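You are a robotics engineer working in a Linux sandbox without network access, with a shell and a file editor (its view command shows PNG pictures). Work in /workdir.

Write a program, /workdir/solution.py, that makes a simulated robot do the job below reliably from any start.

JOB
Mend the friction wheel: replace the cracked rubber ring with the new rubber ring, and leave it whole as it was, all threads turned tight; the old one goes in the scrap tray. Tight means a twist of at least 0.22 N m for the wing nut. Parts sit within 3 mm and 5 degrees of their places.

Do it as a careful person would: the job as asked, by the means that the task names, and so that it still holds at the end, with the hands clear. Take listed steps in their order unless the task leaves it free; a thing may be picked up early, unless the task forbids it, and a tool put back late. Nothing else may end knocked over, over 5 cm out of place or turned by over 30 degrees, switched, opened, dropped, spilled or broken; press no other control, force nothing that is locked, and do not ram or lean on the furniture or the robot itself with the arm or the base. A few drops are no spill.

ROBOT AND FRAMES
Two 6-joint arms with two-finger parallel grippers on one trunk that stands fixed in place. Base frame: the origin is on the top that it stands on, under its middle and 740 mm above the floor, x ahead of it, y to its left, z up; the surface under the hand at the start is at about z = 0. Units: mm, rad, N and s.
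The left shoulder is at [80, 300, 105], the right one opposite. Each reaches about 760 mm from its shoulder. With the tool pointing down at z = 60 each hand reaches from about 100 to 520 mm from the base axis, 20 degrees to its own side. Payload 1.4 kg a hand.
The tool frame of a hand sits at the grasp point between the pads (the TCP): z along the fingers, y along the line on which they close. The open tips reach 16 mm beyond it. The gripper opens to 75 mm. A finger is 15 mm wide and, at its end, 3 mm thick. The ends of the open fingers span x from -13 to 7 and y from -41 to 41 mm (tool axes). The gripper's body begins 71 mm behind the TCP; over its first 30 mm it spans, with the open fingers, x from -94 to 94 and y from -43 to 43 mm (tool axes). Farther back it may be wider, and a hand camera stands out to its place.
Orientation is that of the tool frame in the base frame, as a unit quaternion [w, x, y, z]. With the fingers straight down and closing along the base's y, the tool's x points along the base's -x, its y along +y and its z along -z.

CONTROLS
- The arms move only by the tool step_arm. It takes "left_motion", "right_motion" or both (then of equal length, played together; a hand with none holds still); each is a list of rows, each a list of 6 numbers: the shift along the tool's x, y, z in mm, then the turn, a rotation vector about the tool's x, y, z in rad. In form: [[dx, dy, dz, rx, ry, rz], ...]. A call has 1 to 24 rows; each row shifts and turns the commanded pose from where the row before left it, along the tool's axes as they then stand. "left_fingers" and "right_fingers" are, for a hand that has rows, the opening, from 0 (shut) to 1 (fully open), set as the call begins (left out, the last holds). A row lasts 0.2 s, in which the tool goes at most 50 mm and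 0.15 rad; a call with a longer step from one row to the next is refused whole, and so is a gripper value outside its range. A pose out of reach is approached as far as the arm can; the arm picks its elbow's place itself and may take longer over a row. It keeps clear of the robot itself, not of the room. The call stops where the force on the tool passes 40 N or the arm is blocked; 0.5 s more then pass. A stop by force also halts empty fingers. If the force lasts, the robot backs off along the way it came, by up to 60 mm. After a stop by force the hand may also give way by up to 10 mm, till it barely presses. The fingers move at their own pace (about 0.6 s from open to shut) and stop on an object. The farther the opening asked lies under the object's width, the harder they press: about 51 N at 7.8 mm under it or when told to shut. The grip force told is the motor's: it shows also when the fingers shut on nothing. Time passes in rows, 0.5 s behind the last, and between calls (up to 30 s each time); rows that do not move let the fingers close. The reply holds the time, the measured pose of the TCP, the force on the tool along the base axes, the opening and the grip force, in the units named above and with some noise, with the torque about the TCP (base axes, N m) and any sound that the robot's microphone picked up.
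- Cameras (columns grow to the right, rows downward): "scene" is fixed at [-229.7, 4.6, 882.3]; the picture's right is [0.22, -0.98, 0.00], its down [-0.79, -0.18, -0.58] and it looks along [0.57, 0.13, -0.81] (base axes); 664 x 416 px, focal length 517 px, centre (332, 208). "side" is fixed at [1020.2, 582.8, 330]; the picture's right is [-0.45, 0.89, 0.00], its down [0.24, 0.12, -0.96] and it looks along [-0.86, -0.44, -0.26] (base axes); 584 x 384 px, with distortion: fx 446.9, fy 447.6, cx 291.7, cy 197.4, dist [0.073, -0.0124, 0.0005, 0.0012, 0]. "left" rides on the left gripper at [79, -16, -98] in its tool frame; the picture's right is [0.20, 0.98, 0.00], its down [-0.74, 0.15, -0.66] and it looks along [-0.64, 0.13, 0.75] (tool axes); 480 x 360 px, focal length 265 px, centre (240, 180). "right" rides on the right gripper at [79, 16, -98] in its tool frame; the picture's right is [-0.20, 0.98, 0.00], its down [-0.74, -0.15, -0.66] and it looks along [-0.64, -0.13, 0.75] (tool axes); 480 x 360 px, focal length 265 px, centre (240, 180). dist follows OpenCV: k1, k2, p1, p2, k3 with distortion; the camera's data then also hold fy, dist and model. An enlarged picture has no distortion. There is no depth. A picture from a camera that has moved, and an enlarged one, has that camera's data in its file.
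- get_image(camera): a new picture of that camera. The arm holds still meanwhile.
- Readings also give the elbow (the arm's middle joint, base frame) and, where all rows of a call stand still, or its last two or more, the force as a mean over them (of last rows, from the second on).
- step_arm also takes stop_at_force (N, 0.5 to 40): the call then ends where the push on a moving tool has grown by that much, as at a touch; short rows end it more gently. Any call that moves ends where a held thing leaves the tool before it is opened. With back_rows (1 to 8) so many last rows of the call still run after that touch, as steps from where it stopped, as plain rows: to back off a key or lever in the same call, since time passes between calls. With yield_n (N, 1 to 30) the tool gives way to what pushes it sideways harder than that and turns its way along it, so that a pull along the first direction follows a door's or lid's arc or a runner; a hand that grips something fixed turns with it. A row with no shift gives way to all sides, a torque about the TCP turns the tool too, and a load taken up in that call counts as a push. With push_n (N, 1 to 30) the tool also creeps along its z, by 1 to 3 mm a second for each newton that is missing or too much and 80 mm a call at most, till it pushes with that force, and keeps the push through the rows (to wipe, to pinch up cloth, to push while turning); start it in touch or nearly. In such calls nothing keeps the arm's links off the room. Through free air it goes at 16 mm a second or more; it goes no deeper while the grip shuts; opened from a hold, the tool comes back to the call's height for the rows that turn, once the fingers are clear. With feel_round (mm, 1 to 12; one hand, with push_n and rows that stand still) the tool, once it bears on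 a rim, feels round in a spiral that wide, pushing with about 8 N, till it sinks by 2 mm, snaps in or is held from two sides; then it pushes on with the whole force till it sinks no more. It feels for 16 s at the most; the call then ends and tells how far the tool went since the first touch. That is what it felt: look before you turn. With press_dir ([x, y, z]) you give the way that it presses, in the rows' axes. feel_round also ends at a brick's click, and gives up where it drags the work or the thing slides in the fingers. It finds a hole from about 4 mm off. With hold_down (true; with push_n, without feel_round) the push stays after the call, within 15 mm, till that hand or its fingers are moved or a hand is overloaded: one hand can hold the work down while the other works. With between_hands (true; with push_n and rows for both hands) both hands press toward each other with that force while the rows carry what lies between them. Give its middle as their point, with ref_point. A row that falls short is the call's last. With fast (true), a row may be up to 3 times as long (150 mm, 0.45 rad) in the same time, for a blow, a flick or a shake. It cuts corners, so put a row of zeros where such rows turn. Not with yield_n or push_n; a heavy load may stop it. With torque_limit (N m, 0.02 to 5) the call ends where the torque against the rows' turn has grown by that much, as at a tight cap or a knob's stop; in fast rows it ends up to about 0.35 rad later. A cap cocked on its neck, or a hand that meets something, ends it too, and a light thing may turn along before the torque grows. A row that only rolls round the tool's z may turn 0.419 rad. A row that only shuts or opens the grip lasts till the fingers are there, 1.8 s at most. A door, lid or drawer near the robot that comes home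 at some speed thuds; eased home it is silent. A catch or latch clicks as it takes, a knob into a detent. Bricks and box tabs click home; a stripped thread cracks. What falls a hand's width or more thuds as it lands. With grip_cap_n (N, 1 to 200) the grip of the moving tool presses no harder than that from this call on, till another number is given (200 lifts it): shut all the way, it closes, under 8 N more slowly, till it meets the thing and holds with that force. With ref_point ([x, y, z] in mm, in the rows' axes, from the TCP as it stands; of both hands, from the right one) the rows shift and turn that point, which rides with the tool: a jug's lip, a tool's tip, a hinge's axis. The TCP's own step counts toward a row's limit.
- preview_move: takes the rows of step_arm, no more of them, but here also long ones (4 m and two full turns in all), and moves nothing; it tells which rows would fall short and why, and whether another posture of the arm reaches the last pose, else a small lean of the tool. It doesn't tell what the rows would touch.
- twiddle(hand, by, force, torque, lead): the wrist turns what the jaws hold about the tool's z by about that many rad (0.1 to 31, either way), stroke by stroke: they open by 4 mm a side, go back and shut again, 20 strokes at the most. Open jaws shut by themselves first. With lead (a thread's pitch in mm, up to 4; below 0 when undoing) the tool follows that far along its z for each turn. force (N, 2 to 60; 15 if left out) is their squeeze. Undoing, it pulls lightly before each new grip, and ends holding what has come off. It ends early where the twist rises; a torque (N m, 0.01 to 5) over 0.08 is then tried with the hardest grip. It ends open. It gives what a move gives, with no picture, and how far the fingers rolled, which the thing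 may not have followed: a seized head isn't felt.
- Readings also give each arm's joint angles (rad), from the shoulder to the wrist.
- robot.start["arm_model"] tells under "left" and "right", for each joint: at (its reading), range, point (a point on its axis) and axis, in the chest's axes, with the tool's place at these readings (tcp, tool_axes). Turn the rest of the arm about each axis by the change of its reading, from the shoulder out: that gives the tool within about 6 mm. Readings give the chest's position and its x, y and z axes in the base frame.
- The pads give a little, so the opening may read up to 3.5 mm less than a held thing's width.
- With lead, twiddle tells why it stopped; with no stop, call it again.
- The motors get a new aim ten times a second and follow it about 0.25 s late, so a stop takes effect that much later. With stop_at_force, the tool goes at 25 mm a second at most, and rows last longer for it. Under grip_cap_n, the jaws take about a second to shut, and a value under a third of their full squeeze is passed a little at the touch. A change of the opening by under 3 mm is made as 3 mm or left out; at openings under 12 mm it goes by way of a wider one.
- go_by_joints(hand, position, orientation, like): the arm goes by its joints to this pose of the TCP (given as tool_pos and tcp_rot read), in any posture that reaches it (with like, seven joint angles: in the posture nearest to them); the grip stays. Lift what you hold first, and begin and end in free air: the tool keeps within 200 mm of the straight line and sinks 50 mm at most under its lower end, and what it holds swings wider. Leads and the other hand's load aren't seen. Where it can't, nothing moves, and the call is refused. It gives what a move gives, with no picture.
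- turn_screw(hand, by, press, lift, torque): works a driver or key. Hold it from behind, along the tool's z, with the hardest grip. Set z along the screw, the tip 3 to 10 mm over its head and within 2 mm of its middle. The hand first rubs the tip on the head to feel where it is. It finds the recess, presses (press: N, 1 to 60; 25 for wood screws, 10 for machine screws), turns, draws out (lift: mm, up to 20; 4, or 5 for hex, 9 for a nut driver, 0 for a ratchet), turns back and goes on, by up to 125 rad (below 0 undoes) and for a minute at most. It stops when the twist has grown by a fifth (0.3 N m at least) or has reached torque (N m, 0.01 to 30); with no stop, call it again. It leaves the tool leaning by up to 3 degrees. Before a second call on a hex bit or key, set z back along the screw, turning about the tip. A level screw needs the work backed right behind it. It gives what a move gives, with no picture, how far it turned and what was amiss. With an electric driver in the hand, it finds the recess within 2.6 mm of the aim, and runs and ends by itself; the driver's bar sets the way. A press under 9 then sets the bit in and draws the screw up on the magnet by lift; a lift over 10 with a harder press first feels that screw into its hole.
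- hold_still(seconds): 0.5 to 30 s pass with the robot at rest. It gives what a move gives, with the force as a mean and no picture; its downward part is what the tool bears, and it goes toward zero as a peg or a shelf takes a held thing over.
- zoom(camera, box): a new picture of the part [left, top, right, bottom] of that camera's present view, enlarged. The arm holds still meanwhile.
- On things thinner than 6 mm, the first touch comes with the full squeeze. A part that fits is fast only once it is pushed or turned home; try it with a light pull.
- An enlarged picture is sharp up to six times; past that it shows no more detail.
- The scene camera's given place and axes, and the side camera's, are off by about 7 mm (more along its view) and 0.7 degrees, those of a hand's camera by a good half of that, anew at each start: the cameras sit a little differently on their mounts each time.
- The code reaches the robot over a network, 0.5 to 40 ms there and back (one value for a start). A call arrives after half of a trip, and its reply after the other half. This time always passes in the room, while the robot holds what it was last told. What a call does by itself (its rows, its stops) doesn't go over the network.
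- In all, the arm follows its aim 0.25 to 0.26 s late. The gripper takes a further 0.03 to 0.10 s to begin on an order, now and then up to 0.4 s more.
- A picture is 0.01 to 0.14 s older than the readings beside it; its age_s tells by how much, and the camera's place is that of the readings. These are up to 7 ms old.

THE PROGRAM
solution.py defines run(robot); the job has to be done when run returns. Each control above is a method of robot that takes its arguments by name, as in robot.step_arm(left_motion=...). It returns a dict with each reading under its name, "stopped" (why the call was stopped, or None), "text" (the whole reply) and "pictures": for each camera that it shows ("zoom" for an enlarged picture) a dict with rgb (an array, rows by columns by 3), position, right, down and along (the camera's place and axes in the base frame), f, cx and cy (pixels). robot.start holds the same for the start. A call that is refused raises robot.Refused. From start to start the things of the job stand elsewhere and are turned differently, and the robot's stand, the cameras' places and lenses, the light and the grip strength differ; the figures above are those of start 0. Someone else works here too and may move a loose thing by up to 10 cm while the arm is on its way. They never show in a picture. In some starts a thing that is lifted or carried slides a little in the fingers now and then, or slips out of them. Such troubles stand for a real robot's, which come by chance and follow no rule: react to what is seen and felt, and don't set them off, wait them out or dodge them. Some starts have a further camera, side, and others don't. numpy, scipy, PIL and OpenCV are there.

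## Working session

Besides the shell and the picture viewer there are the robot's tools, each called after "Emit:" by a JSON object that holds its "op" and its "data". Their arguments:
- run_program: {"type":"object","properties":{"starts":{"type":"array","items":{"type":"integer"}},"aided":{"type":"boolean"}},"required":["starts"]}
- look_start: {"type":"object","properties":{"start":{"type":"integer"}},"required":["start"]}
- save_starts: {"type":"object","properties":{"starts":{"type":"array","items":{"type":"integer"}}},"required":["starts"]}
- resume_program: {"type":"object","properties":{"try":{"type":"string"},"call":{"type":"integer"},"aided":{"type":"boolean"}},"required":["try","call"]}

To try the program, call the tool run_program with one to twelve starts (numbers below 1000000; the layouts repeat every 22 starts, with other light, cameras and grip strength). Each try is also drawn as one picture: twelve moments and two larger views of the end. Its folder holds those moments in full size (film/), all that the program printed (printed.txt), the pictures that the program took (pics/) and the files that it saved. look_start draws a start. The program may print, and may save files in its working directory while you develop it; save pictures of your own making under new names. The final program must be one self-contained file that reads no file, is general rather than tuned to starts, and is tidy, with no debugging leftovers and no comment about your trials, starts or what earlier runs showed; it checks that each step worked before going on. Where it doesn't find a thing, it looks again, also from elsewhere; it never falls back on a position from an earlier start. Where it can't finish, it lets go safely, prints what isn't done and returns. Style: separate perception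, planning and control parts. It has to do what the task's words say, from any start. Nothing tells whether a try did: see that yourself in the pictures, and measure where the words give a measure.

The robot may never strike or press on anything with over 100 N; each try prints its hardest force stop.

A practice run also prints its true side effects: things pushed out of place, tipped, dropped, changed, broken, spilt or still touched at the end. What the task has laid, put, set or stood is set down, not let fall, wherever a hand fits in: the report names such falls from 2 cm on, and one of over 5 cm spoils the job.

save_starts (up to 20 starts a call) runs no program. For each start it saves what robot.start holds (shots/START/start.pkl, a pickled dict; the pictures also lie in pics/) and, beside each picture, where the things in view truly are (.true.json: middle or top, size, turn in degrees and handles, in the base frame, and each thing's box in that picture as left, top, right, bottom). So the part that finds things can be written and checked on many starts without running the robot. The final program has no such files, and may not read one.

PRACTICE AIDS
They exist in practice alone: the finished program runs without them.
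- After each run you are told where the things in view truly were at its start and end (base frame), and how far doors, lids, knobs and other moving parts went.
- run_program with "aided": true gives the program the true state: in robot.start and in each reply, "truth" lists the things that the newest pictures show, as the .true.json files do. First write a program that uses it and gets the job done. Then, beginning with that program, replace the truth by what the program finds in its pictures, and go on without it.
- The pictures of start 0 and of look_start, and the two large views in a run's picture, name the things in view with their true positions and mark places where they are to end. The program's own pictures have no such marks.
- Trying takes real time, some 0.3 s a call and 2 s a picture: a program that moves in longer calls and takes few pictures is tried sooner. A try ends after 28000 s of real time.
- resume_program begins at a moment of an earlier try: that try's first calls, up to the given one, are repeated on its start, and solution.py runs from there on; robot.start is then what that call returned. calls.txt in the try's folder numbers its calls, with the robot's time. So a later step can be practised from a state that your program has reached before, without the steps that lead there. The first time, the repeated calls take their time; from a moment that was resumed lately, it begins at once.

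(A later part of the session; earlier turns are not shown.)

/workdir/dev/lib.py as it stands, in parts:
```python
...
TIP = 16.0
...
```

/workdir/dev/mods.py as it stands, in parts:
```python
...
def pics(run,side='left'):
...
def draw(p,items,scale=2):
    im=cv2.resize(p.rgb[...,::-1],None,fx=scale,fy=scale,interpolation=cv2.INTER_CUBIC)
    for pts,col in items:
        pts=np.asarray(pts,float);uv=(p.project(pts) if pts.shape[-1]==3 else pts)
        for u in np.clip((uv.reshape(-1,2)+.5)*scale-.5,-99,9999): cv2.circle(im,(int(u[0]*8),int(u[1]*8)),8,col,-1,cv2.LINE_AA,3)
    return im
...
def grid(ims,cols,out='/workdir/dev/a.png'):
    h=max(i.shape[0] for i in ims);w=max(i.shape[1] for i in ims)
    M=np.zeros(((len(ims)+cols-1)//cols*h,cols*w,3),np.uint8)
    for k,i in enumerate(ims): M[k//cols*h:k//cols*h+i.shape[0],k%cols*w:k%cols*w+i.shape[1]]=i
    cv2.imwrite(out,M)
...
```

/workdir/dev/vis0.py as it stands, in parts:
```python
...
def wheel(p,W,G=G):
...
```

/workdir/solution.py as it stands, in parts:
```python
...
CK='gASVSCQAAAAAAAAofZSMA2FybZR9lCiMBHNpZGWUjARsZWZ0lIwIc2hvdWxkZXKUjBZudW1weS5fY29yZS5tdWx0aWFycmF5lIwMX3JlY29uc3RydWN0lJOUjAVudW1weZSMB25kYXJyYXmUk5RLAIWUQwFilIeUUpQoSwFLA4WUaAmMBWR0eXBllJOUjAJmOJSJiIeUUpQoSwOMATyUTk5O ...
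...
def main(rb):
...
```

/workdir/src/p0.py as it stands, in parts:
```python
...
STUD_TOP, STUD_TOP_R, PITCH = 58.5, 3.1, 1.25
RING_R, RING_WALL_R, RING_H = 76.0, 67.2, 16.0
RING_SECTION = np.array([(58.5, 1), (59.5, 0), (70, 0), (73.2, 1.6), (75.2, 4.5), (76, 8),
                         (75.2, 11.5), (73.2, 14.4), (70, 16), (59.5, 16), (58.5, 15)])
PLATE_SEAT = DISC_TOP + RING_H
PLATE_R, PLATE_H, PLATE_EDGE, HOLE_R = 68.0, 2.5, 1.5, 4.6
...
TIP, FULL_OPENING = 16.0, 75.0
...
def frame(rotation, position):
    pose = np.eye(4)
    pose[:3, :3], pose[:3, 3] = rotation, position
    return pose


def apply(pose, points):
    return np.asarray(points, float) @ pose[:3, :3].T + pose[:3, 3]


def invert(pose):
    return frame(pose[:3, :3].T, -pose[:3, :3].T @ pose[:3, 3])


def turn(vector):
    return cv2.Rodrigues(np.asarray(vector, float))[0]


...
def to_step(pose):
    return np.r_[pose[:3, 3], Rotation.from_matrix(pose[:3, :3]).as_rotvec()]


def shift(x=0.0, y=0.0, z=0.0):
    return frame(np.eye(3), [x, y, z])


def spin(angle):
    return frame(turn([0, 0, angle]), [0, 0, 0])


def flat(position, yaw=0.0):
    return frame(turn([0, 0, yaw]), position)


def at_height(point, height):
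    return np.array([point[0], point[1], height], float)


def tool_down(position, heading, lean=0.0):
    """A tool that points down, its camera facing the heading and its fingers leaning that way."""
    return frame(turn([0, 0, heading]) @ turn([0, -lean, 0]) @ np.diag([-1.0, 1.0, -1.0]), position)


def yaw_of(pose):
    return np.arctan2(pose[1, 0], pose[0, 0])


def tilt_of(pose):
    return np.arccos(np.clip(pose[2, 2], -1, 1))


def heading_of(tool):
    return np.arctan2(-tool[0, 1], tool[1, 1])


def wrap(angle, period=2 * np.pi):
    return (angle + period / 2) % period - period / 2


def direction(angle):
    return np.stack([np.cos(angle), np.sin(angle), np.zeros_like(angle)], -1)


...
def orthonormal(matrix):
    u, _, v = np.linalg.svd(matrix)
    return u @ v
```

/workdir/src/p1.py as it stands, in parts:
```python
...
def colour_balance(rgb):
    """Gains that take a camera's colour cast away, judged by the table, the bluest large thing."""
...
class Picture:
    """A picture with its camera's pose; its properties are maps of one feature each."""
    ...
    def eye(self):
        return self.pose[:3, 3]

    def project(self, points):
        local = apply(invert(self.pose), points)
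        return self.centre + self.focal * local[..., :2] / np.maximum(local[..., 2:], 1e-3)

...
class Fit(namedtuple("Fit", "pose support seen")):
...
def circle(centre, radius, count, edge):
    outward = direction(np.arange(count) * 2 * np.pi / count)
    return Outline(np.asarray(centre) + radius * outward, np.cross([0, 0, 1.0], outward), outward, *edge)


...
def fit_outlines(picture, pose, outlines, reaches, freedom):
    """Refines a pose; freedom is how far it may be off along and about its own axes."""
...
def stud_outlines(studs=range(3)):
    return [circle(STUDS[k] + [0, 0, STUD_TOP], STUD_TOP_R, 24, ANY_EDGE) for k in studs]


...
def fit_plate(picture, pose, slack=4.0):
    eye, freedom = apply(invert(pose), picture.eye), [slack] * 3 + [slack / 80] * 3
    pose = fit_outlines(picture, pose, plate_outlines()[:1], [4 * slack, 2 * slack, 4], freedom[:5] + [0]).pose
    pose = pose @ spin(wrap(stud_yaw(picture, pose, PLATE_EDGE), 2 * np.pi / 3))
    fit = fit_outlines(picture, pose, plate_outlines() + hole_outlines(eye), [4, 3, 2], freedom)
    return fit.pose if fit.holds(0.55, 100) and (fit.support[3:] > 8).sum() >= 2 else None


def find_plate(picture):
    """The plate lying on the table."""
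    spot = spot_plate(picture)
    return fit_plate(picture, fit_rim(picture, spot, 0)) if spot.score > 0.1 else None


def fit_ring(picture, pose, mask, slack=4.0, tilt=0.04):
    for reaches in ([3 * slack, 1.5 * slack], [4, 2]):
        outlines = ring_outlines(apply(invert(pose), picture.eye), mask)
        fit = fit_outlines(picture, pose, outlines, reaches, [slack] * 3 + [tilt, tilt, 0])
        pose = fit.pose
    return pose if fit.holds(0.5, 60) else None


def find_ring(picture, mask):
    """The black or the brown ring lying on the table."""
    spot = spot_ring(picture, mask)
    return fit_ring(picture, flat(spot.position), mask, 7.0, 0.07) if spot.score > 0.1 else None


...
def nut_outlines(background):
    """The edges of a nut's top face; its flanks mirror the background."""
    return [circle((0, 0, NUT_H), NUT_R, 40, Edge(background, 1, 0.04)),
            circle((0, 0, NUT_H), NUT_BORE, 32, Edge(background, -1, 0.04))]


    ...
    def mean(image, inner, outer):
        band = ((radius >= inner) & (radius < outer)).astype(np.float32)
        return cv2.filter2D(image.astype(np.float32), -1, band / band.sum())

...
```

View /workdir/start0/pics/000_scene.png

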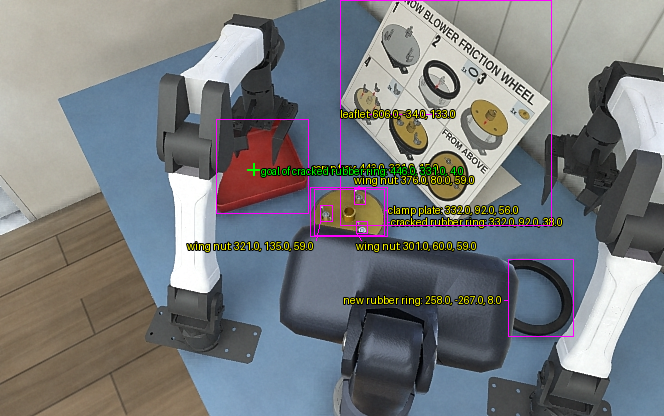

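```bash
cd /workdir && cat runs/010_start14/out.txt | cut -c1-260 | tail -32; ls runs/010_start14 runs/010_start14/pics | head -60; python3 -c "
import cv2
im=cv2.imread('shots/0/pics/000_scene.png') if __import__('os').path.exists('shots/0/pics/000_scene.png') else None
print(None if im is None else im.shape)
cv2.imwrite('dev/a.png',cv2.resize(im[0:230,330:570],None,fx=4,fy=4,interpolation=cv2.INTER_CUBIC))
"
```

```text
[3] resight [108  37  41] [ 0.85 -0.47 -0.05] [-0.06 -0.08 -0.  ]
[6] (2, array([-0.13,  0.07, -0.05]))
[6] at 356.8 None o 45.4 F [ 1.9 -0.3  1.5] T [0.02, 0.06, 0.0] p [322.16  94.39  67.55] h 0.0 [([332.0, 92.0, 56.0], -135.0, 0, [46.0, 67.0])] []
[7] grip 358.4 None o 26.5 F [0.5 1.  0.4] T [-0.16, 0.17, 0.02] p [321.82  94.16  67.38] h -0.3 [([332.0, 92.0, 56.0], -135.0, 0, [46.0, 67.0])] []
[8] up 360.4 None o 26.5 F [-0.8  0.6 -3.3] T [-0.03, 0.01, -0.04] p [322.06  93.2  101.53] h -0.4 [([333.0, 90.0, 90.0], -135.0, 0, [79.0, 101.0])] []
[10] over 364.1 None o 26.5 F [-0.9 -0.5 -1.7] T [-0.01, 0.03, 0.02] p [331.42 368.16  34.42] h 52.0 [([346.0, 366.0, 26.0], -83.0, 1, [14.0, 37.0])] []
[11] down30 364.8 None o 26.5 F [ 0.  -0.6 -2.2] T [0.02, 0.03, -0.03] p [330.99 368.79  23.63] h 52.1 [([346.0, 366.0, 15.0], -83.0, 1, [4.0, 26.0])] []
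[12] down26 365.6 None o 26.5 F [-0.5 -0.4 -2.5] T [0.01, -0.01, 0.0] p [330.82 369.49  20.16] h 52.1 [([346.0, 367.0, 11.0], -83.0, 1, [0.0, 22.0])] []
[13] down22 366.3 None o 26.5 F [ 0.  -0.6  0.7] T [0.17, 0.2, -0.01] p [331.3  369.39  19.64] h 52.0 [([346.0, 367.0, 11.0], -83.0, 1, [0.0, 22.0])] []
[14] down18 367.1 None o 26.5 F [ 1.1 -0.6  3.3] T [0.34, 0.18, -0.04] p [331.37 369.2   19.34] h 52.1 [([346.0, 367.0, 11.0], -83.0, 0, [0.0, 21.0])] []
[15] down14 367.8 None o 26.5 F [ 1.4 -1.3  5.9] T [0.45, 0.14, 0.0] p [331.23 369.26  18.85] h 52.1 [([346.0, 367.0, 10.0], -83.0, 0, [0.0, 21.0])] []
[16] open 369.0 None o 45.4 F [-0.7 -1.3  4.3] T [0.08, 0.04, -0.03] p [331.93 367.58  17.53] h 52.3 [([346.0, 368.0, 10.0], -83.0, 0, [0.0, 21.0])] []
[18] (np.float64(0.11837230774729868), np.float64(5.499054354099208), 1)
[20] over 374.2 None o 33.5 F [ 0.   0.8 -0.5] T [-0.02, -0.01, -0.02] p [369.08 143.62  98.4 ] h -6.9 [([332.0, 92.0, 38.0], -135.0, 0, [30.0, 46.0])] []
[24] (2, array([-0.09,  0.21,  0.54]))
[24] at 378.5 None o 33.5 F [-0.1  1.2  0.7] T [-0.01, 0.0, 0.04] p [369.09 141.33  48.46] h -6.9 [([332.0, 92.0, 38.0], -135.0, 0, [30.0, 46.0])] []
[26] grip 380.1 None o 16.2 F [-0.9  2.   2.1] T [-0.08, -0.08, -0.29] p [369.05 142.32  48.88] h -7.6 [([334.0, 92.0, 38.0], -133.0, 0, [30.0, 47.0])] []
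[27] up 382.2 None o 16.0 F [-0.7 -0.1 -2.2] T [0.06, -0.07, 0.0] p [368.22 143.36  93.93] h -7.0 [([333.0, 90.0, 84.0], -131.0, 1, [73.0, 94.0])] []
[29] tray 385.1 None o 16.0 F [-1.5  0.3 -1.3] T [0.06, -0.02, -0.01] p [585.03 327.88  87.52] h 33.4 [([594.0, 255.0, 77.0], -91.0, 1, [66.0, 87.0])] []
[31] tray 386.3 None o 16.0 F [ 0.7  1.2 -1. ] T [0.12, -0.02, -0.03] p [584.   327.65  42.14] h 33.5 [([594.0, 255.0, 31.0], -91.0, 2, [20.0, 43.0])] []
[33] down35 387.1 None o 16.0 F [-0.8  0.9 -1. ] T [0.09, -0.01, -0.01] p [585.02 327.72  34.21] h 33.5 [([595.0, 256.0, 24.0], -91.0, 2, [13.0, 35.0])] []
[34] down30 387.8 None o 16.0 F [ 2.5 -0.2 -0.5] T [0.08, -0.04, 0.02] p [585.07 329.04  28.72] h 33.6 [([595.0, 256.0, 18.0], -91.0, 2, [7.0, 29.0])] []
[35] down25 388.6 None o 16.0 F [-1.3 -0.2 -0.5] T [0.1, -0.02, -0.04] p [584.69 328.93  23.93] h 33.6 [([595.0, 256.0, 14.0], -91.0, 2, [3.0, 25.0])] []
[36] down20 389.3 None o 16.0 F [-0.7 -0.4  3.5] T [0.04, -0.08, -0.03] p [584.86 328.23  23.95] h 33.5 [([595.0, 256.0, 14.0], -91.0, 2, [3.0, 25.0])] []
[37] down15 390.1 None o 16.0 F [-0.8 -0.2  5.7] T [0.09, -0.06, -0.05] p [584.88 326.78  23.17] h 33.4 [([595.0, 256.0, 14.0], -91.0, 1, [3.0, 24.0])] []
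[38] open 391.2 None o 27.9 F [0.7 0.  1.9] T [0.01, 0.03, 0.03] p [587.83 327.83  24.03] h 33.7 [([595.0, 256.0, 12.0], -91.0, 0, [4.0, 20.0])] []
[40] done 393.2 None o 27.9 F [-1.1  0.1 -0.5] T [0.02, -0.04, -0.01] p [589.89 327.29 104.53] h 33.7 [([595.0, 256.0, 12.0], -91.0, 0, [4.0, 20.0])] []
[53] checkpoint bare
[53] real 92.43315649032593
runs/010_start14:
calls.txt
ck_bare.pkl
film
film.png
log.pkl
notes.pkl
out.txt
pics
printed.txt
solution.py

runs/010_start14/pics:
213_zoom.json
213_zoom.png
229_left.json
229_left.png
231_left.json
231_left.png
236_left.json
236_left.png
239_left.json
239_left.png
241_left.json
241_left.png
243_left.json
243_left.png
252_left.json
252_left.png
254_zoom.json
254_zoom.png
256_zoom.json
256_zoom.png
258_zoom.json
258_zoom.png
260_left.json
260_left.png
261_zoom.json
261_zoom.png
264_left.json
264_left.png
266_left.json
266_left.png
(416, 664, 3)
```

View /workdir/dev/a.png

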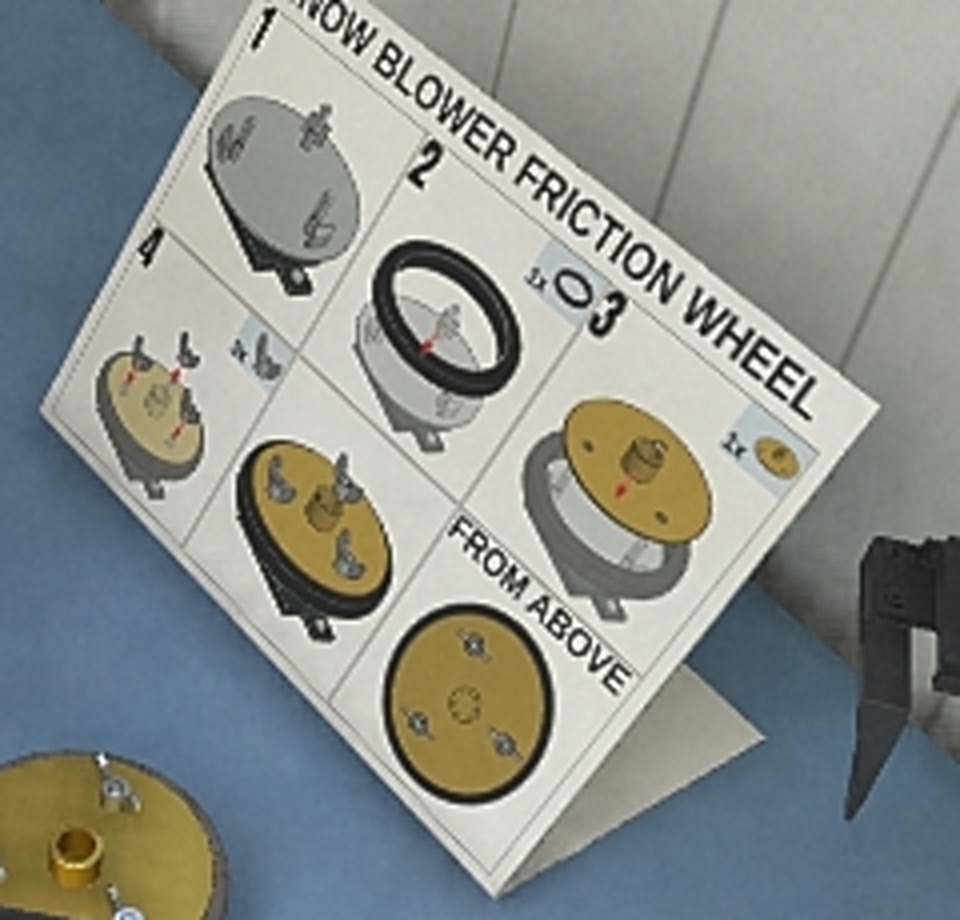

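```bash
cd /workdir && python3 -c "
import pickle,numpy as np
np.set_printoptions(precision=3,suppress=True,linewidth=200)
S=pickle.load(open('shots/14/start.pkl','rb'))
for s in ('left','right'):
    m=S['arm_model'][s]
    for k in m: print(s,k,np.array(m[k]).tolist())
print([k for k in S])
"; tail -5 runs/010_start14/calls.txt | cut -c1-200; cat dev/reach.py | head -40
```

```text
left at [0.00716, 0.44715, 0.0, 1.3268, 1.38108, 1.56539, 0.00663]
left range [[-2.58309, 3.01942], [-1.53589, 2.05949], [0.0, 0.0], [0.03491, 3.05433], [-1.53589, 1.53589], [0.03491, 3.10669], [-2.05949, 2.05949]]
left point [[60.0, 300.0, -40.9], [80.0, 299.8, 0.0], [80.0, 299.8, 0.0], [194.1, 299.0, 238.1], [446.2, 297.2, 247.4], [484.7, 297.0, 172.9], [444.7, 297.1, 138.1]]
left axis [[0.0, 0.0, -1.0], [0.0071, 1.0, 0.0], [0.0, 0.0, 0.0], [0.0071, 1.0, 0.0], [0.0071, 1.0, 0.0], [0.9999, -0.0071, -0.0134], [0.0134, 0.0053, 0.9999]]
left slides [False, False, False, False, False, False, False]
left tcp [399.0, 296.4, 7.7]
left tool_axes [[-0.9999, 0.0004, 0.0134], [0.0004, 1.0, -0.0053], [-0.0134, -0.0053, -0.9999]]
right at [0.00279, 0.46321, 0.0, 1.27706, 1.42332, 1.56591, 0.00209]
right range [[-2.58309, 3.01942], [-1.53589, 2.05949], [0.0, 0.0], [0.03491, 3.05433], [-1.53589, 1.53589], [0.03491, 3.10669], [-2.05949, 2.05949]]
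right point [[60.0, -300.0, -40.9], [80.0, -299.9, 0.0], [80.0, -299.9, 0.0], [198.0, -299.6, 236.2], [449.6, -298.9, 254.0], [487.4, -298.8, 179.2], [447.2, -298.7, 144.7]]
right axis [[0.0, 0.0, 1.0], [-0.0028, 1.0, 0.0], [0.0, 0.0, 0.0], [-0.0028, 1.0, 0.0], [-0.0028, 1.0, 0.0], [-0.9998, -0.0028, 0.022], [-0.0221, 0.0048, -0.9997]]
right slides [False, False, False, False, False, False, False]
right tcp [400.3, -298.1, 14.7]
right tool_axes [[-0.9998, -0.0007, 0.022], [-0.0006, 1.0, 0.0048], [-0.0221, 0.0048, -0.9997]]
['stopped', 'text', 't', 'left_tool_pos', 'left_tcp_rot', 'left_contact_force', 'left_wrist_torque', 'left_opening', 'left_finger_force', 'left_joint angles', 'left_elbow', 'right_tool_pos', 'right_tcp_rot', 'right_contact_force', 'right_wrist_torque', 'right_opening', 'right_finger_force', 'right_joint angles', 'right_elbow', 'chest position', 'chest axes', 'pictures', 'arm_model']
219 407.1 s zoom
220 409.4 s step_arm
221 409.5 s get_image
222 410.9 s step_arm
223 410.9 s get_image
import pickle,sys,json,glob
sys.path.insert(0,'dev')
from lib import *
np.set_printoptions(precision=2,suppress=True,linewidth=200)
S=pickle.load(open('shots/14/start.pkl','rb'))
K=Kinematics(S['arm_model']['left'],frame(np.array(S["chest axes"]).T, S["chest position"]))
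print(K.limits,K.points,K.axes,K.rest,K.tool)
q0=np.array(S['left_joint angles'])[K.JOINTS]
def ok(T,m=0.03):
    q=K.inverse(T,q0+np.array([np.arctan2(T[1,3]-300,T[0,3]-80),0,0,0,0,0]))
    return q is not None and (q>K.limits[:,0]+m).all() and (q<K.limits[:,1]-m).all()
for lean in (-0.3,0,0.15,0.3,0.45,0.6,0.8):
    for z in (20,60,100,140):
        r=[d for d in range(60,760,10) if ok(tool_down([80+d,300,z],0,lean))]
        print(lean,z,(r[0],r[-1]) if r else None,end=' | ')
    print()
```

```bash
cd /workdir && python3 dev/mt.py 2>&1 | head -5; cat dev/mt.py; cat dev/t_fine2.py | head -60
```

```text
Traceback (most recent call last):
  File "/workdir/dev/mt.py", line 3, in <module>
    out=sys.argv[1];cols=int(sys.argv[2]);fs=sys.argv[3:]
        ~~~~~~~~^^^
IndexError: list index out of range
import cv2,sys,numpy as np
# usage: mt.py out cols files...
out=sys.argv[1];cols=int(sys.argv[2]);fs=sys.argv[3:]
ims=[cv2.imread(f) for f in fs]
h=max(i.shape[0] for i in ims);w=max(i.shape[1] for i in ims)
rows=(len(ims)+cols-1)//cols
M=np.zeros((rows*h,cols*w,3),np.uint8)
for k,(i,f) in enumerate(zip(ims,fs)):
    y,x=k//cols*h,k%cols*w
    M[y:y+i.shape[0],x:x+i.shape[1]]=i
    cv2.putText(M,f.split('/')[-1][:-4],(x+3,y+14),0,0.5,(0,0,255),1)
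cv2.imwrite(out,M)
from mods import *
A=pics('009_start14');B=pics('010_start14');C=pics('008_start14');W=ck('010_start14','bare')['wheel']
ims=[]
def show(tag,f):
    print(tag,None if f is None else (f[:3,3],np.degrees([yaw_of(f),tilt_of(f)])))
    if DEBUG.fit: ims.append(drawfit(1))
    DEBUG.fit=None
show('plate',find_plate(B[1]))
for k in (4,5,6): show('held',fit_plate(A[k],A[k].tool@shift(z=21.5)@frame(np.diag([-1.,1,-1]),[0,0,0])))
for k in (13,14): show('ring',find_ring(B[k],'black'))
for p in (A[0],A[6],B[1],B[5],B[7]): show('tray',find_tray(p))
for p,near,w in [(C[3],[420,200],20),(C[7],[370,230],20),(C[11],[310,240],20),(A[0],[420,200],20),(A[0],[370,230],20),(A[0],[310,240],20),(A[0],[400,300],120),(B[9],[400,200],120),(B[13],[200,0],120)]:
    s=spot_nut(p,near,w);f=find_nut(p,near,w);show(f'nut {s.score:.2f}',f)
    if f is not None: ims[-1]=draw(p,[(apply(f,o.points),(0,0,255)) for o in nut_outlines('blueness')]+[(apply(f,[(s*r,0,h) for r,h in WING_CREST for s in(1,-1)]),(0,255,0))],1)
for p in (C[0],C[4],C[8]):
    print([np.degrees(wrap(yaw_of(W)+wing_yaw(p,W@shift(*s)@shift(z=NUT_SEAT),'goldness'),np.pi)).round() for s in STUDS])
grid(ims,4)
```

```bash
cd /workdir && python3 - <<'E'
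s=open('src/p0.py').read()
a=s.index('RING_R, RING_WALL_R'); b=s.index('PLATE_SEAT =')
s=s[:a]+'''RING_R, RING_WALL_R, RING_H = 76.0, 68.0, 16.0
RING_SECTION = np.array([(60, 0.7), (60.7, 0), (70, 0), (73.2, 1.6), (75.2, 4.5), (76, 8),
                         (75.2, 11.5), (73.2, 14.4), (70, 16), (60.7, 16), (60, 15.3)])
'''+s[b:]
open('src/p0.py','w').write(s)
E
cat > src/p2.py <<'E'

# --------------------------------------------------------------------------------------
# Planning: the arm's kinematics
# --------------------------------------------------------------------------------------

JOINTS = [0, 1, 3, 4, 5, 6]


class Kinematics:
    """Where an arm's six joints put its tool, and how to set them for a pose."""

    def __init__(self, model, chest):
        self.axes = np.array(model["axis"])[JOINTS] @ chest[:3, :3].T
        self.axes /= np.linalg.norm(self.axes, axis=1, keepdims=True)
        self.points = apply(chest, np.array(model["point"])[JOINTS])
        self.rest, self.limits = np.array(model["at"])[JOINTS], np.array(model["range"])[JOINTS]
        self.tool = chest @ frame(orthonormal(np.array(model["tool_axes"]).T), model["tcp"])
        self.shoulder = at_height(self.points[0], 0)

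    def azimuth(self, point):
        return np.arctan2(point[1] - self.shoulder[1], point[0] - self.shoulder[0])

    def forward_with_slopes(self, angles):
        pose, axes, points = np.eye(4), [], []
        for axis, point, angle in zip(self.axes, self.points, angles - self.rest):
            axes.append(pose[:3, :3] @ axis)
            points.append(apply(pose, point))
            rotation = turn(axis * angle)
            pose = pose @ frame(rotation, point - rotation @ point)
        pose = pose @ self.tool
        return pose, np.c_[np.cross(axes, pose[:3, 3] - points), axes].T

    def forward(self, angles):
        return self.forward_with_slopes(angles)[0]

    def inverse(self, target, angles=None):
        """The angles for a pose, whatever their limits; None beyond the arm's length."""
        if angles is None:
            azimuth = self.azimuth(target[:3, 3])
            angles = self.rest + np.array([azimuth, 0, 0, 0, 0, wrap(heading_of(target) - azimuth)]) * self.axes[:, 2]
        weights = np.array([1, 1, 1, 200, 200, 200.0])
        for _ in range(30):
            pose, slopes = self.forward_with_slopes(angles)
            error = weights * np.r_[target[:3, 3] - pose[:3, 3], cv2.Rodrigues(target[:3, :3] @ pose[:3, :3].T)[0][:, 0]]
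            if np.linalg.norm(error) < 0.01:
                return angles
            slopes = weights[:, None] * slopes
            change = np.linalg.solve(slopes.T @ slopes + 4 * np.eye(6), slopes.T @ error)
            angles = angles + change * min(1, 0.4 / np.abs(change).max())
        return None

    def allows(self, angles, margin):
        return angles is not None and np.all(np.abs(angles - self.limits.mean(1)) < np.ptp(self.limits, axis=1) / 2 - margin)

    def leaning(self, target, lean):
        """This pose with its fingers leaning away from the shoulder."""
        axis = direction(self.azimuth(target[:3, 3]) - np.pi / 2)
        return frame(turn(lean * axis) @ target[:3, :3], target[:3, 3])
E
cat > src/p3.py <<'E'

# --------------------------------------------------------------------------------------
# Control: one arm with its camera
# --------------------------------------------------------------------------------------

class Failed(Exception):
    """A step that could not be done."""


class Link:
    """The robot and its latest readings."""

    def __init__(self, robot):
        self.robot, self.start, self.readings = robot, robot.start, robot.start

    def call(self, control, **arguments):
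        reply = getattr(self.robot, control)(**arguments)
        DEBUG.log.append((control, arguments, reply))  # dev
        if "left_tool_pos" in reply:
            self.readings = reply
        return reply


class Arm:
    """Poses here are the readings put right by what the hand's camera has seen."""

    def __init__(self, link, side):
        self.link, self.side = link, side
        start, first = link.start, link.start["pictures"][side]
        self.kinematics = Kinematics(start["arm_model"][side], frame(np.array(start["chest axes"]).T, start["chest position"]))
        self.balance = colour_balance(first["rgb"])
        self.lens = {key: first[key] for key in ("f", "cx", "cy", "right", "down", "along", "position")} | {"rgb": None}
        self.picture_size = np.array(first["rgb"].shape[1::-1])
        self.camera = invert(self.read_pose) @ Picture(first, self.balance).pose
        self.offsets, self.correction = np.zeros(6), np.eye(4)
        self.commanded = self.reached

    def reading(self, name):
        return self.link.readings[f"{self.side}_{name}"]

    @property
    def angles(self):
        return np.array(self.reading("joint angles"))[JOINTS]

    @property
    def read_pose(self):
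        w, x, y, z = self.reading("tcp_rot")
        return frame(Rotation.from_quat([x, y, z, w]).as_matrix(), self.reading("tool_pos"))

    @property
    def reached(self):
        return self.kinematics.inverse(self.read_pose, self.angles)

    @property
    def pose(self):
        return self.correction @ self.kinematics.forward(self.reached + self.offsets)

    @property
    def aim(self):
        return self.correction @ self.kinematics.forward(self.commanded + self.offsets)

    @property
    def position(self):
        return self.pose[:3, 3]

    @property
    def opening(self):
        return self.reading("opening")

    @property
    def force(self):
        return np.array(self.reading("contact_force"))

    def azimuth(self, point):
        return self.kinematics.azimuth(point)

    def look(self, about=None, size=0.0):
        """A picture of the hand's camera, enlarged to so many mm round a point if one is given."""
        pose = self.pose
        if about is None:
            raw = self.link.call("get_image", camera=self.side)["pictures"][self.side]
        else:
            view = Picture(self.lens, self.balance, pose @ self.camera)
            share = np.clip(2 * view.focal * size / apply(invert(view.pose), about)[2] / self.picture_size[1], 1 / 6, 1)
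            extent = share * self.picture_size / 2
            middle = np.clip(view.project(about), extent, self.picture_size - extent)
            box = [int(round(value)) for value in (*(middle - extent), *(middle + extent))]
            raw = self.link.call("zoom", camera=self.side, box=box)["pictures"]["zoom"]
        DEBUG.notes.append((len(DEBUG.log) - 1, pose @ self.camera, pose, self.opening, self.balance))  # dev
        return Picture(raw, self.balance, pose @ self.camera, pose, self.opening)

    def solve(self, target, angles=None, margin=0.01):
        """The angles to command for a pose, or None if it is out of reach."""
        angles = self.kinematics.inverse(invert(self.correction) @ target, None if angles is None else angles + self.offsets)
        return angles - self.offsets if angles is not None and self.kinematics.allows(angles - self.offsets, margin) else None

    def solve_leaning(self, target, angles):
        """As solve, but the tool may lean outwards as little as the reach asks."""
        for lean in np.r_[np.arange(0, 0.15, 0.015), np.arange(0.15, 0.8, 0.05)]:
            solved = self.solve(self.kinematics.leaning(target, lean), angles)
            if solved is not None:
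                return solved
        raise Failed(f"the {self.side} arm can't reach {target[:3, 3].round()}")

    def follow(self, poses, opening=None, **options):
        """Plays one row a pose; returns why the robot stopped early, if it did."""
        rows, angles = [], self.commanded
        for pose in poses:
            previous, angles = self.kinematics.forward(angles), self.solve_leaning(pose, angles)
            step = to_step(invert(previous) @ self.kinematics.forward(angles))
            rows.append(np.where(np.abs(step) < [0.02] * 3 + [1e-4] * 3, 0.0, step).tolist())
        if opening is not None:
            options[f"{self.side}_fingers"] = float(np.clip(opening / FULL_OPENING, 0, 1))
        for first in range(0, len(rows), 24):
            reply = self.link.call("step_arm", **{f"{self.side}_motion": rows[first:first + 24]}, **options)
            if reply["stopped"] or "out of reach" in reply["text"]:
                self.commanded = self.reached
                return reply["stopped"] or "out of reach"
        self.commanded = angles
        return None

    def line(self, start, target, pace=30.0, swing=0.13):
        """Poses along a straight line; the wrist rolls the way that stays within its range."""
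        first, last = self.azimuth(start[:3, 3]), self.azimuth(target[:3, 3])
        roll = last - first + wrap(heading_of(target) - last) - wrap(heading_of(start) - first)
        tilt = to_step(invert(spin(roll) @ start) @ target)[3:]
        travel = target[:3, 3] - start[:3, 3]
        count = max(1, np.ceil(np.linalg.norm(travel) / pace), np.ceil((abs(roll) + np.linalg.norm(tilt)) / swing))
        return [frame(turn([0, 0, roll * part]) @ start[:3, :3] @ turn(tilt * part), start[:3, 3] + travel * part)
                for part in np.arange(1, count + 1) / count]

    def move(self, target, pace=30.0, rest=1, swing=0.13, **options):
        return self.follow(self.line(self.aim, target, pace, swing) + [target] * rest, **options)

    def trim(self, gain=0.6):
        """In free air, takes the lag of the soft joints into the next command."""
        self.commanded = self.commanded + gain * (self.reached - self.commanded)

    def settle(self, target, tolerance=0.5, tries=4):
        gain = 0.8
        for _ in range(tries):
            before = self.position
            if np.linalg.norm(before - target[:3, 3]) < tolerance:
                return
            self.trim(gain)
            self.move(target, rest=0)
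            gain = 1.5 if np.linalg.norm(self.position - before) < 0.4 else 0.8

    def grip(self, opening, rest=2, **options):
        return self.follow([self.aim] * rest, opening, **options)
E
cat > dev/dbg.py <<'E'
import pickle as _pk, time as _tm
class DEBUG:
    log=[];notes=[];fit=None;out=None;link=None
    @staticmethod
    def p(*a):
        if DEBUG.out is None: DEBUG.out=open('out.txt','w')
        t=DEBUG.link.readings['t'] if DEBUG.link else 0
        print(f'[{len(DEBUG.log)-1} {t:.0f}s]',*a,file=DEBUG.out,flush=True)
    @staticmethod
    def things(name):
        for _,_,r in DEBUG.log[::-1]:
            if r.get('truth'): return [(t['centre'],t['yaw'],t['tilt'],t['foot_top_z']) for t in r['truth'] if t['name']==name]
        return []
    @staticmethod
    def extra():
        return [l for l in DEBUG.link.readings['text'].split('\n') if not (l.split(':')[0].startswith(('left_','right_','chest')) or l.startswith('t:') or 'joints allow' in l)]
    @staticmethod
    def save():
        _pk.dump(DEBUG.log,open('log.pkl','wb'));_pk.dump(DEBUG.notes,open('notes.pkl','wb'))
E
cat > dev/xh.py <<'E'

np.set_printoptions(precision=2,suppress=True,linewidth=200)
P=DEBUG.p
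def run(robot):
    link=Link(robot);DEBUG.link=link;DEBUG.log.append(('start',{},robot.start));t=_tm.time()
    try: main(link)
    finally: P('real',_tm.time()-t);DEBUG.save()
def restore(link):
    import base64
    st=_pk.loads(base64.b64decode(CK))
    link.call('hold_still',seconds=0.5)
    for k,d in st.pop('_arms').items():
        a=Arm.__new__(Arm);kin=Kinematics.__new__(Kinematics);kin.__dict__.update(d.pop('kin'));a.__dict__.update(d);a.kinematics=kin;a.link=link;st[k]=a
    return st
def checkpoint(name,**st):
    out={k:v for k,v in st.items() if not isinstance(v,Arm)}
    out['_arms']={k:{a:b for a,b in v.__dict__.items() if a not in('link','kinematics')}|{'kin':dict(v.kinematics.__dict__)} for k,v in st.items() if isinstance(v,Arm)}
    _pk.dump(out,open(f'ck_{name}.pkl','wb'));P('checkpoint',name)
def state(arm,tag,name,ref=np.zeros(3)):
    P(tag,arm.link.readings['stopped'] or '','o',arm.opening,'F',arm.force,'T',arm.reading('wrist_torque'),'p',arm.position-ref,'h %.1f'%np.degrees(wrap(heading_of(arm.pose)-arm.azimuth(arm.position))),DEBUG.things(name) if isinstance(name,str) else name(),DEBUG.extra() or '')
def desc(T): return None if T is None else (T[:3,3],'yaw %.1f tilt %.1f'%tuple(np.degrees([yaw_of(T),tilt_of(T)])))
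E
cat > dev/x.sh <<'E'
#!/bin/bash
# x.sh exp.py [checkpoint.pkl]: experiment on top of src/p0..p3
cd /workdir
cat src/p0.py dev/dbg.py src/p1.py src/p2.py src/p3.py dev/xh.py > solution.py
[ -n "$2" ] && echo "CK='$(base64 -w0 $2)'" >> solution.py
cat $1 >> solution.py
python3 -m py_compile solution.py
E
chmod +x dev/x.sh
cd dev && python3 - <<'E'
from mods import *
arms,st,last,start=pickle.load(open('/workdir/runs/010_start14/ck_bare.pkl','rb'))
S=pickle.load(open('/workdir/shots/14/start.pkl','rb'))
class R: start=S
a=Arm(Link(R),'left');o=arms['arm']
d={k:v for k,v in a.__dict__.items() if k not in('link','kinematics')};d['kin']=dict(a.kinematics.__dict__)
d.update(camera=o['camera'],offsets=o['offsets'],correction=o['local'],commanded=o['commanded'])
st['_arms']={'arm':d}
pickle.dump(st,open('ck_bare.pkl','wb'));print(st['wheel'],st['spots'],st['plate'],np.degrees(o['offsets']),o['local'][:3,3])
import time;t=time.time()
for k in range(100): a.solve(tool_down([300,100,60],0.3))
print(time.time()-t)
E
```

```text
[[ -0.26  -0.97   0.   322.04]
 [  0.97  -0.26   0.    94.46]
 [  0.     0.     1.     0.  ]
 [  0.     0.     0.     1.  ]] [array([420., 200.,   0.]), array([370., 230.,   0.]), array([310., 240.,   0.])] [330. 370.   0.] [-0.74 -0.41  1.18  1.96 -1.59 -4.02] [ 0.22  0.52 -0.09]
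0.2788386344909668
```

```bash
cd /workdir && cat > dev/x7.py <<'E'
def ring_grasp(centre,heading,lean,side):
    t=tool_down(np.zeros(3),heading,lean)
    return frame(t[:3,:3],np.array(centre)+side*RING_WALL_R*t[:3,1]+[0,0,9]-10*t[:3,2])
def resight(arm,wheel,outlines,pic=None):
    p=pic or arm.look(apply(wheel,[0,0,48.]),85)
    f=fit_outlines(p,wheel,outlines,[8,4,2],[3,3,3,.01,.01,.01])
    d=(wheel@invert(f.pose)@arm.pose)[:3,3]-arm.position
    P('resight',f.support,f.seen,d)
    return d
def main(link):
    S=restore(link);arm,wheel=S['arm'],S['wheel'];c=wheel[:3,3];az=arm.azimuth(c)
    arm.trim(1)
    name='new rubber ring'
    r=np.array([199,-80,0.]);a=arm.azimuth(r)
    lean=0.15;side=1
    arm.move(tool_down(r+[0,0,100],a,lean),opening=34)
    ring=find_ring(arm.look(),'black');P('ring',desc(ring),DEBUG.things(name))
    G=lambda h:ring_grasp(ring[:3,3]+[0,0,h],a,lean,side)
    arm.move(G(40));ring2=fit_ring(arm.look(),ring,'black');P('ring',desc(ring2));ring=ring2
    arm.move(G(2),pace=10);arm.settle(G(2),1);state(arm,'at',name)
    P(desc(fit_ring(arm.look(),ring,'black')))
    arm.grip(0,rest=3);state(arm,'grip',name)
    held=invert(arm.pose)@ring
    arm.move(G(85),pace=15);state(arm,'up',name)
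    f=fit_ring(arm.look(),arm.pose@held,'black');P('held',desc(f),desc(arm.pose@held))
    mids=yaw_of(wheel)+np.pi/3+np.arange(3)*2*np.pi/3
    hd=min([m-side*np.pi/2 for m in mids],key=lambda h:abs(wrap(h-az)))
    arm.move(ring_grasp(c+[0,0,85],hd,lean,side));arm.move(ring_grasp(c+[0,0,70],hd,lean,side));state(arm,'over',name)
    p=arm.look()
    f=fit_ring(p,arm.pose@held,'black');P('held',desc(f),desc(arm.pose@held));held=invert(arm.pose)@f
    d=resight(arm,wheel,stud_outlines()+[circle((0,0,DISC_TOP),DISC_R,120,ANY_EDGE)],p)
    yaw=yaw_of(f)
    T=lambda h:flat(c+[0,0,h],yaw)@invert(held)
    arm.move(T(62));arm.settle(T(62),0.7);state(arm,'62',name)
    for h in (50,42,36,32,28,24,20):
        arm.move(T(h),rest=0);state(arm,'down%d'%h,name,(arm.pose@held)[:3,3]*0+c)
        P('   ring at',desc(arm.pose@held))
    arm.grip(28);state(arm,'open',name)
    arm.move(shift(z=60)@arm.pose,pace=15)
    arm.move(tool_down(c+[0,0,110],az),opening=45);state(arm,'done',name)
    p=arm.look(c+[0,0,40],85);P('seated',desc(fit_ring(p,flat(c+[0,0,30]),'black')))
    resight(arm,wheel,stud_outlines(),p)
    checkpoint('ring',**S)
    # plate
    name='clamp plate'
    q=S['plate'];a=arm.azimuth(q)
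    arm.move(tool_down(q+[0,0,100],az+0.9),opening=45);arm.move(tool_down(q+[0,0,80],a))
    plate=find_plate(arm.look());P('plate',desc(plate),DEBUG.things(name))
    hd=a
    G=lambda h:tool_down(plate[:3,3]+[0,0,PLATE_H+TIP+3+h],hd)
    arm.move(G(25));plate=fit_plate(arm.look(),plate);P('plate',desc(plate))
    arm.move(G(0),pace=10);arm.settle(G(0),0.8);state(arm,'at',name)
    arm.grip(0,rest=3);state(arm,'grip',name)
    held=invert(arm.pose)@plate
    arm.move(G(80),pace=15);state(arm,'up',name)
    f=fit_plate(arm.look(),arm.pose@held);P('held',desc(f),desc(arm.pose@held));held=invert(arm.pose)@f
    T=lambda h,k:wheel@shift(z=h)@spin(k*2*np.pi/3)@invert(held)
    k=min(range(3),key=lambda k:abs(wrap(heading_of(T(0,k))-az)))
    arm.move(T(80,k));arm.move(T(70,k));arm.settle(T(64,k),0.7);state(arm,'over',name)
    f=fit_plate(arm.look(),arm.pose@held);P('held',desc(f),desc(arm.pose@held));held=invert(arm.pose)@f
    k=min(range(3),key=lambda k:abs(wrap(heading_of(T(0,k))-az)))
    arm.settle(T(62,k),0.5);state(arm,'62',name);P('   plate at',desc(arm.pose@held))
    arm.look(apply(arm.pose@held,[0,0,0]),75)
    checkpoint('hover',held=held,k=k,**S)
    for h in (58,55,52,49,46,43,40):
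        arm.move(T(h,k),rest=0);state(arm,'down%d'%h,name,c);P('   plate at',desc(arm.pose@held))
    arm.look()
    if (arm.pose@held)[2,3]<50:
        arm.grip(45);state(arm,'open',name)
        arm.move(shift(z=40)@arm.pose,pace=15);arm.look()
        checkpoint('seated',**S)
E
dev/x.sh dev/x7.py dev/ck_bare.pkl
```

```text
(no output)
```

Emit:
{"op": "resume_program", "data": {"try": "010_start14", "call": 223, "aided": true}}

```text
start 14: the program ran to its end; ended at 467 s after 62 calls; force stops 0; side effects: none; picture: runs/011_start14/film.png
truly, at the start (base frame, mm): new rubber ring middle [207.0, -81.0, 8.0], turned 91.0 degrees; clamp plate middle [332.0, 92.0, 56.0], turned -135.0 degrees; wing nut middle [301.0, 60.0, 59.0], turned -135.0 degrees; wing nut middle [376.0, 80.0, 59.0], turned -135.0 degrees; wing nut middle [321.0, 135.0, 59.0], turned -135.0 degrees; cracked rubber ring middle [332.0, 92.0, 38.0], turned -135.0 degrees; scrap top [599.0, 260.0, 4.0], turned -146.0 degrees; scrap tray middle [599.0, 260.0, 15.0], turned -146.0 degrees; leaflet middle [624.0, -67.0, 133.0], turned -137.0 degrees
truly, at the end (base frame, mm): new rubber ring middle [333.0, 91.0, 38.0], turned 118.0 degrees; clamp plate middle [333.0, 92.0, 56.0], turned -135.0 degrees; wing nut middle [381.0, 223.0, 10.0], turned -32.0 degrees; wing nut middle [318.0, 232.0, 10.0], turned -34.0 degrees; wing nut middle [432.0, 196.0, 10.0], turned -37.0 degrees; cracked rubber ring middle [595.0, 256.0, 12.0], turned -91.0 degrees; scrap top [599.0, 260.0, 4.0], turned -146.0 degrees; leaflet middle [624.0, -67.0, 133.0], turned -137.0 degrees; scrap tray middle [599.0, 260.0, 15.0], turned -146.0 degrees
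```

```bash
cd /workdir && cut -c1-230 runs/011_start14/out.txt; tail -3 runs/011_start14/calls.txt; ls runs/011_start14/pics | grep png | tr '\n' ' '
```

```text
[3 413s] ring (array([198.36, -80.75,   6.46]), 'yaw -0.0 tilt 0.3') [([207.0, -81.0, 8.0], 91.0, 0, [0.0, 16.0])]
[5 415s] ring (array([199.31, -80.44,   4.97]), 'yaw 0.0 tilt 0.7')
[8 418s] at  o 33.9 F [-1.2  0.6 -0.1] T [0.01, -0.02, -0.02] p [262.57 -55.9   24.97] h -9.6 [([207.0, -81.0, 8.0], 91.0, 0, [0.0, 16.0])] 
[9 418s] (array([198.63, -79.69,   5.46]), 'yaw 0.0 tilt 0.4')
[10 420s] grip  o 16.0 F [-0.3 -0.7  1.2] T [0.06, -0.04, 0.02] p [262.22 -56.1   23.56] h -9.4 [([207.0, -82.0, 9.0], 92.0, 0, [0.0, 17.0])] 
[11 422s] up  o 16.0 F [-0.9 -0.1 -2.2] T [-0.01, -0.07, -0.01] p [263.86 -55.08 100.29] h -9.7 [([208.0, -82.0, 85.0], 92.0, 1, [76.0, 94.0])] 
[12 422s] held (array([200.9 , -79.65,  82.68]), 'yaw -0.1 tilt 0.6') (array([200.86, -79.13,  81.6 ]), 'yaw -0.1 tilt 0.2')
[14 425s] over  o 16.0 F [-0.6 -0.2 -0.1] T [0.08, -0.04, 0.01] p [371.8  145.95  84.82] h -18.7 [([335.0, 93.0, 74.0], 117.0, 0, [66.0, 83.0])] 
[15 425s] held (array([325.33,  97.01,  66.59]), 'yaw 24.8 tilt 0.1') (array([324.92,  97.68,  65.63]), 'yaw 24.8 tilt 0.3')
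[15 425s] resight [16 17 22 32] [24 18 24 71] [-0.63 -0.9  -0.25]
[19 428s] 62  o 16.0 F [ 0.4  0.4 -0.8] T [0.08, -0.08, -0.04] p [368.6  143.6   80.88] h -17.8 [([333.0, 92.0, 70.0], 118.0, 0, [62.0, 78.0])] 
[20 429s] down50  o 16.0 F [ 1.7 -1.7 -0.2] T [0.04, 0.0, 0.01] p [47.19 48.62 73.08] h -17.8 [([334.0, 92.0, 62.0], 118.0, 0, [53.0, 71.0])] 
[20 429s]    ring at (array([323.07,  94.  ,  54.42]), 'yaw 25.0 tilt 0.3')
[21 430s] down42  o 16.0 F [ 0.6 -0.9 -0.1] T [0.07, 0.0, -0.03] p [46.4  48.96 65.82] h -17.8 [([333.0, 92.0, 55.0], 118.0, 0, [46.0, 64.0])] 
[21 430s]    ring at (array([322.25,  94.35,  47.22]), 'yaw 25.0 tilt 0.2')
[22 431s] down36  o 16.0 F [-0.3 -0.7 -1.1] T [0.09, 0.0, 0.01] p [45.86 47.64 59.97] h -17.7 [([333.0, 91.0, 49.0], 118.0, 1, [40.0, 59.0])] 
[22 431s]    ring at (array([321.71,  93.04,  41.31]), 'yaw 24.9 tilt 0.5')
[23 431s] down32  o 16.0 F [ 0.  -0.1 -1.5] T [0.07, -0.02, -0.02] p [45.32 48.05 57.08] h -17.6 [([332.0, 91.0, 46.0], 118.0, 1, [37.0, 56.0])] 
[23 431s]    ring at (array([321.26,  93.37,  38.43]), 'yaw 25.0 tilt 0.5')
[24 432s] down28  o 16.0 F [ 0.2  0.  -0.9] T [0.06, -0.03, -0.01] p [45.28 48.07 53.17] h -17.6 [([332.0, 91.0, 43.0], 118.0, 1, [33.0, 52.0])] 
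[24 432s]    ring at (array([321.25,  93.38,  34.47]), 'yaw 25.0 tilt 0.7')
[25 433s] down24  o 16.0 F [ 0.6  0.3 -0.3] T [0.06, -0.07, -0.07] p [45.26 47.81 49.81] h -17.7 [([332.0, 91.0, 39.0], 118.0, 1, [30.0, 49.0])] 
[25 433s]    ring at (array([321.13,  93.25,  31.03]), 'yaw 24.9 tilt 0.6')
[26 434s] down20  o 16.0 F [-0.1  1.8  0.1] T [0.07, 0.11, -0.04] p [45.35 47.7  49.29] h -17.7 [([332.0, 91.0, 39.0], 118.0, 1, [30.0, 48.0])] 
[26 434s]    ring at (array([321.23,  93.1 ,  30.58]), 'yaw 24.9 tilt 0.7')
[27 435s] open  o 27.9 F [-0.1  0.3  0.2] T [-0.01, -0.02, -0.03] p [367.07 142.05  48.39] h -17.6 [([333.0, 91.0, 38.0], 118.0, 0, [30.0, 46.0])] 
[29 438s] done  o 44.9 F [-0.6  0.9 -0.8] T [0.0, 0.0, -0.02] p [320.11  91.77 117.96] h 0.4 [([333.0, 91.0, 38.0], 118.0, 0, [30.0, 46.0])] 
[30 438s] seated (array([322.17,  93.6 ,  31.62]), 'yaw 0.0 tilt 0.4')
[30 438s] resight [12 24 18] [24 24 24] [ 0.54 -0.21 -1.07]
[30 438s] checkpoint ring
[33 442s] plate (array([331.4 , 371.94,  -3.39]), 'yaw 37.4 tilt 1.3') [([346.0, 368.0, 10.0], -83.0, 0, [0.0, 21.0])]
[35 443s] plate (array([331.33, 371.18,  -2.83]), 'yaw 37.5 tilt 1.2')
[40 448s] at  o 44.9 F [-0.6 -0.1 -0.3] T [-0.02, -0.02, 0.0] p [331.09 371.22  18.12] h -0.1 [([346.0, 368.0, 10.0], -83.0, 0, [0.0, 21.0])] 
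[41 449s] grip  o 26.5 F [-0.2 -1.2  0.6] T [0.18, 0.03, 0.04] p [331.3  371.21  18.2 ] h -0.1 [([346.0, 368.0, 10.0], -83.0, 0, [0.0, 21.0])] 
[42 451s] up  o 26.5 F [ 0.7 -0.2 -3.9] T [0.02, -0.03, 0.0] p [332.26 371.14  90.06] h -0.0 [([347.0, 368.0, 81.0], -83.0, 1, [70.0, 93.0])] 
[43 451s] held (array([331.89, 371.25,  69.6 ]), 'yaw 36.3 tilt 1.4') (array([332.1 , 371.03,  69.04]), 'yaw 37.4 tilt 1.5')
[49 458s] over  o 26.5 F [ 1.3 -0.3 -2.9] T [0.0, -0.04, -0.06] p [322.03  94.37  82.14] h 1.3 [([332.0, 92.0, 71.0], -134.0, 0, [60.0, 82.0])] 
[50 458s] held (array([321.88,  94.47,  61.92]), 'yaw -14.4 tilt 0.4') (array([322.22,  94.4 ,  61.68]), 'yaw -15.1 tilt 0.2')
[50 458s] 62  o 26.5 F [ 1.3 -0.3 -2.9] T [0.0, -0.04, -0.06] p [322.03  94.37  82.14] h 1.3 [([332.0, 92.0, 71.0], -134.0, 0, [60.0, 82.0])] 
[50 458s]    plate at (array([321.88,  94.47,  61.92]), 'yaw -14.4 tilt 0.4')
[51 458s] checkpoint hover
[52 459s] down58  o 26.5 F [ 0.9 -0.6 -2.1] T [0.02, -0.01, 0.04] p [ 0.81 -0.57 80.  ] h 0.6 [([333.0, 92.0, 69.0], -135.0, 1, [58.0, 81.0])] 
[52 459s]    plate at (array([322.73,  93.93,  59.78]), 'yaw -15.1 tilt 0.4')
[53 460s] down55  o 26.5 F [ 0.3 -0.8 -2.4] T [0.03, 0.02, -0.04] p [ 0.48 -0.54 76.71] h 0.6 [([333.0, 92.0, 66.0], -135.0, 1, [55.0, 77.0])] 
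[53 460s]    plate at (array([322.4 ,  93.96,  56.49]), 'yaw -15.1 tilt 0.4')
[54 461s] down52  o 26.5 F [-0.8 -0.3 -2.6] T [0.02, -0.03, 0.03] p [ 0.85 -0.34 74.61] h 0.5 [([333.0, 92.0, 64.0], -135.0, 1, [53.0, 76.0])] 
[54 461s]    plate at (array([322.77,  94.16,  54.39]), 'yaw -15.1 tilt 0.4')
[55 462s] down49  o 26.5 F [-0.3 -0.7 -3.6] T [-0.01, 0.01, 0.02] p [ 0.41  0.08 71.22] h 0.5 [([333.0, 92.0, 61.0], -135.0, 1, [50.0, 72.0])] 
[55 462s]    plate at (array([322.33,  94.58,  51.  ]), 'yaw -15.1 tilt 0.4')
[56 462s] down46  o 26.5 F [ 0.2  0.4 -1.6] T [0.0, 0.02, 0.04] p [ 0.5  -0.38 69.4 ] h 0.6 [([333.0, 92.0, 59.0], -135.0, 1, [48.0, 71.0])] 
[56 462s]    plate at (array([322.46,  94.1 ,  49.18]), 'yaw -15.1 tilt 0.5')
[57 463s] down43  o 26.5 F [-0.2  1.1 -2.3] T [0.05, 0.07, -0.02] p [ 1.16  0.01 67.27] h 0.5 [([333.0, 92.0, 57.0], -135.0, 1, [46.0, 69.0])] 
[57 463s]    plate at (array([323.14,  94.45,  47.05]), 'yaw -15.1 tilt 0.6')
[58 464s] down40  o 26.5 F [ 0.7 -1.1 -1.4] T [0.13, 0.19, 0.03] p [ 0.96 -0.57 66.75] h 0.6 [([333.0, 92.0, 57.0], -135.0, 0, [46.0, 67.0])] 
[58 464s]    plate at (array([322.97,  93.82,  46.52]), 'yaw -15.1 tilt 0.7')
[60 465s] open  o 45.4 F [-0.2  0.7 -0.5] T [0.02, -0.01, 0.02] p [322.99  94.17  66.87] h 0.5 [([333.0, 92.0, 56.0], -135.0, 0, [46.0, 67.0])] 
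[62 467s] checkpoint seated
[62 467s] real 90.91708946228027
283 465.0 s step_arm
284 466.8 s step_arm
285 466.8 s get_image
267_left.png 270_left.png 272_left.png 276_left.png 279_left.png 282_left.png 298_zoom.png 301_left.png 303_left.png 311_left.png 319_left.png 320_zoom.png 328_left.png 331_left.png 
```

```bash
cd /workdir/dev && python3 - <<'E'
from mods import *
C=pics('008_start14')
print(len(C))
ims=[]
for k in (1,5,9,3,7,11):
    p=C[k]
    nut=p.tool@shift(z=19)@frame(np.diag([-1.,1,-1]),[0,0,0])
    ims.append(draw(p,[(apply(nut,o.points),(0,0,255)) for o in nut_outlines('blueness')] if k in(1,5,9) else [],1))
grid(ims,3)
E
```

```text
12
```

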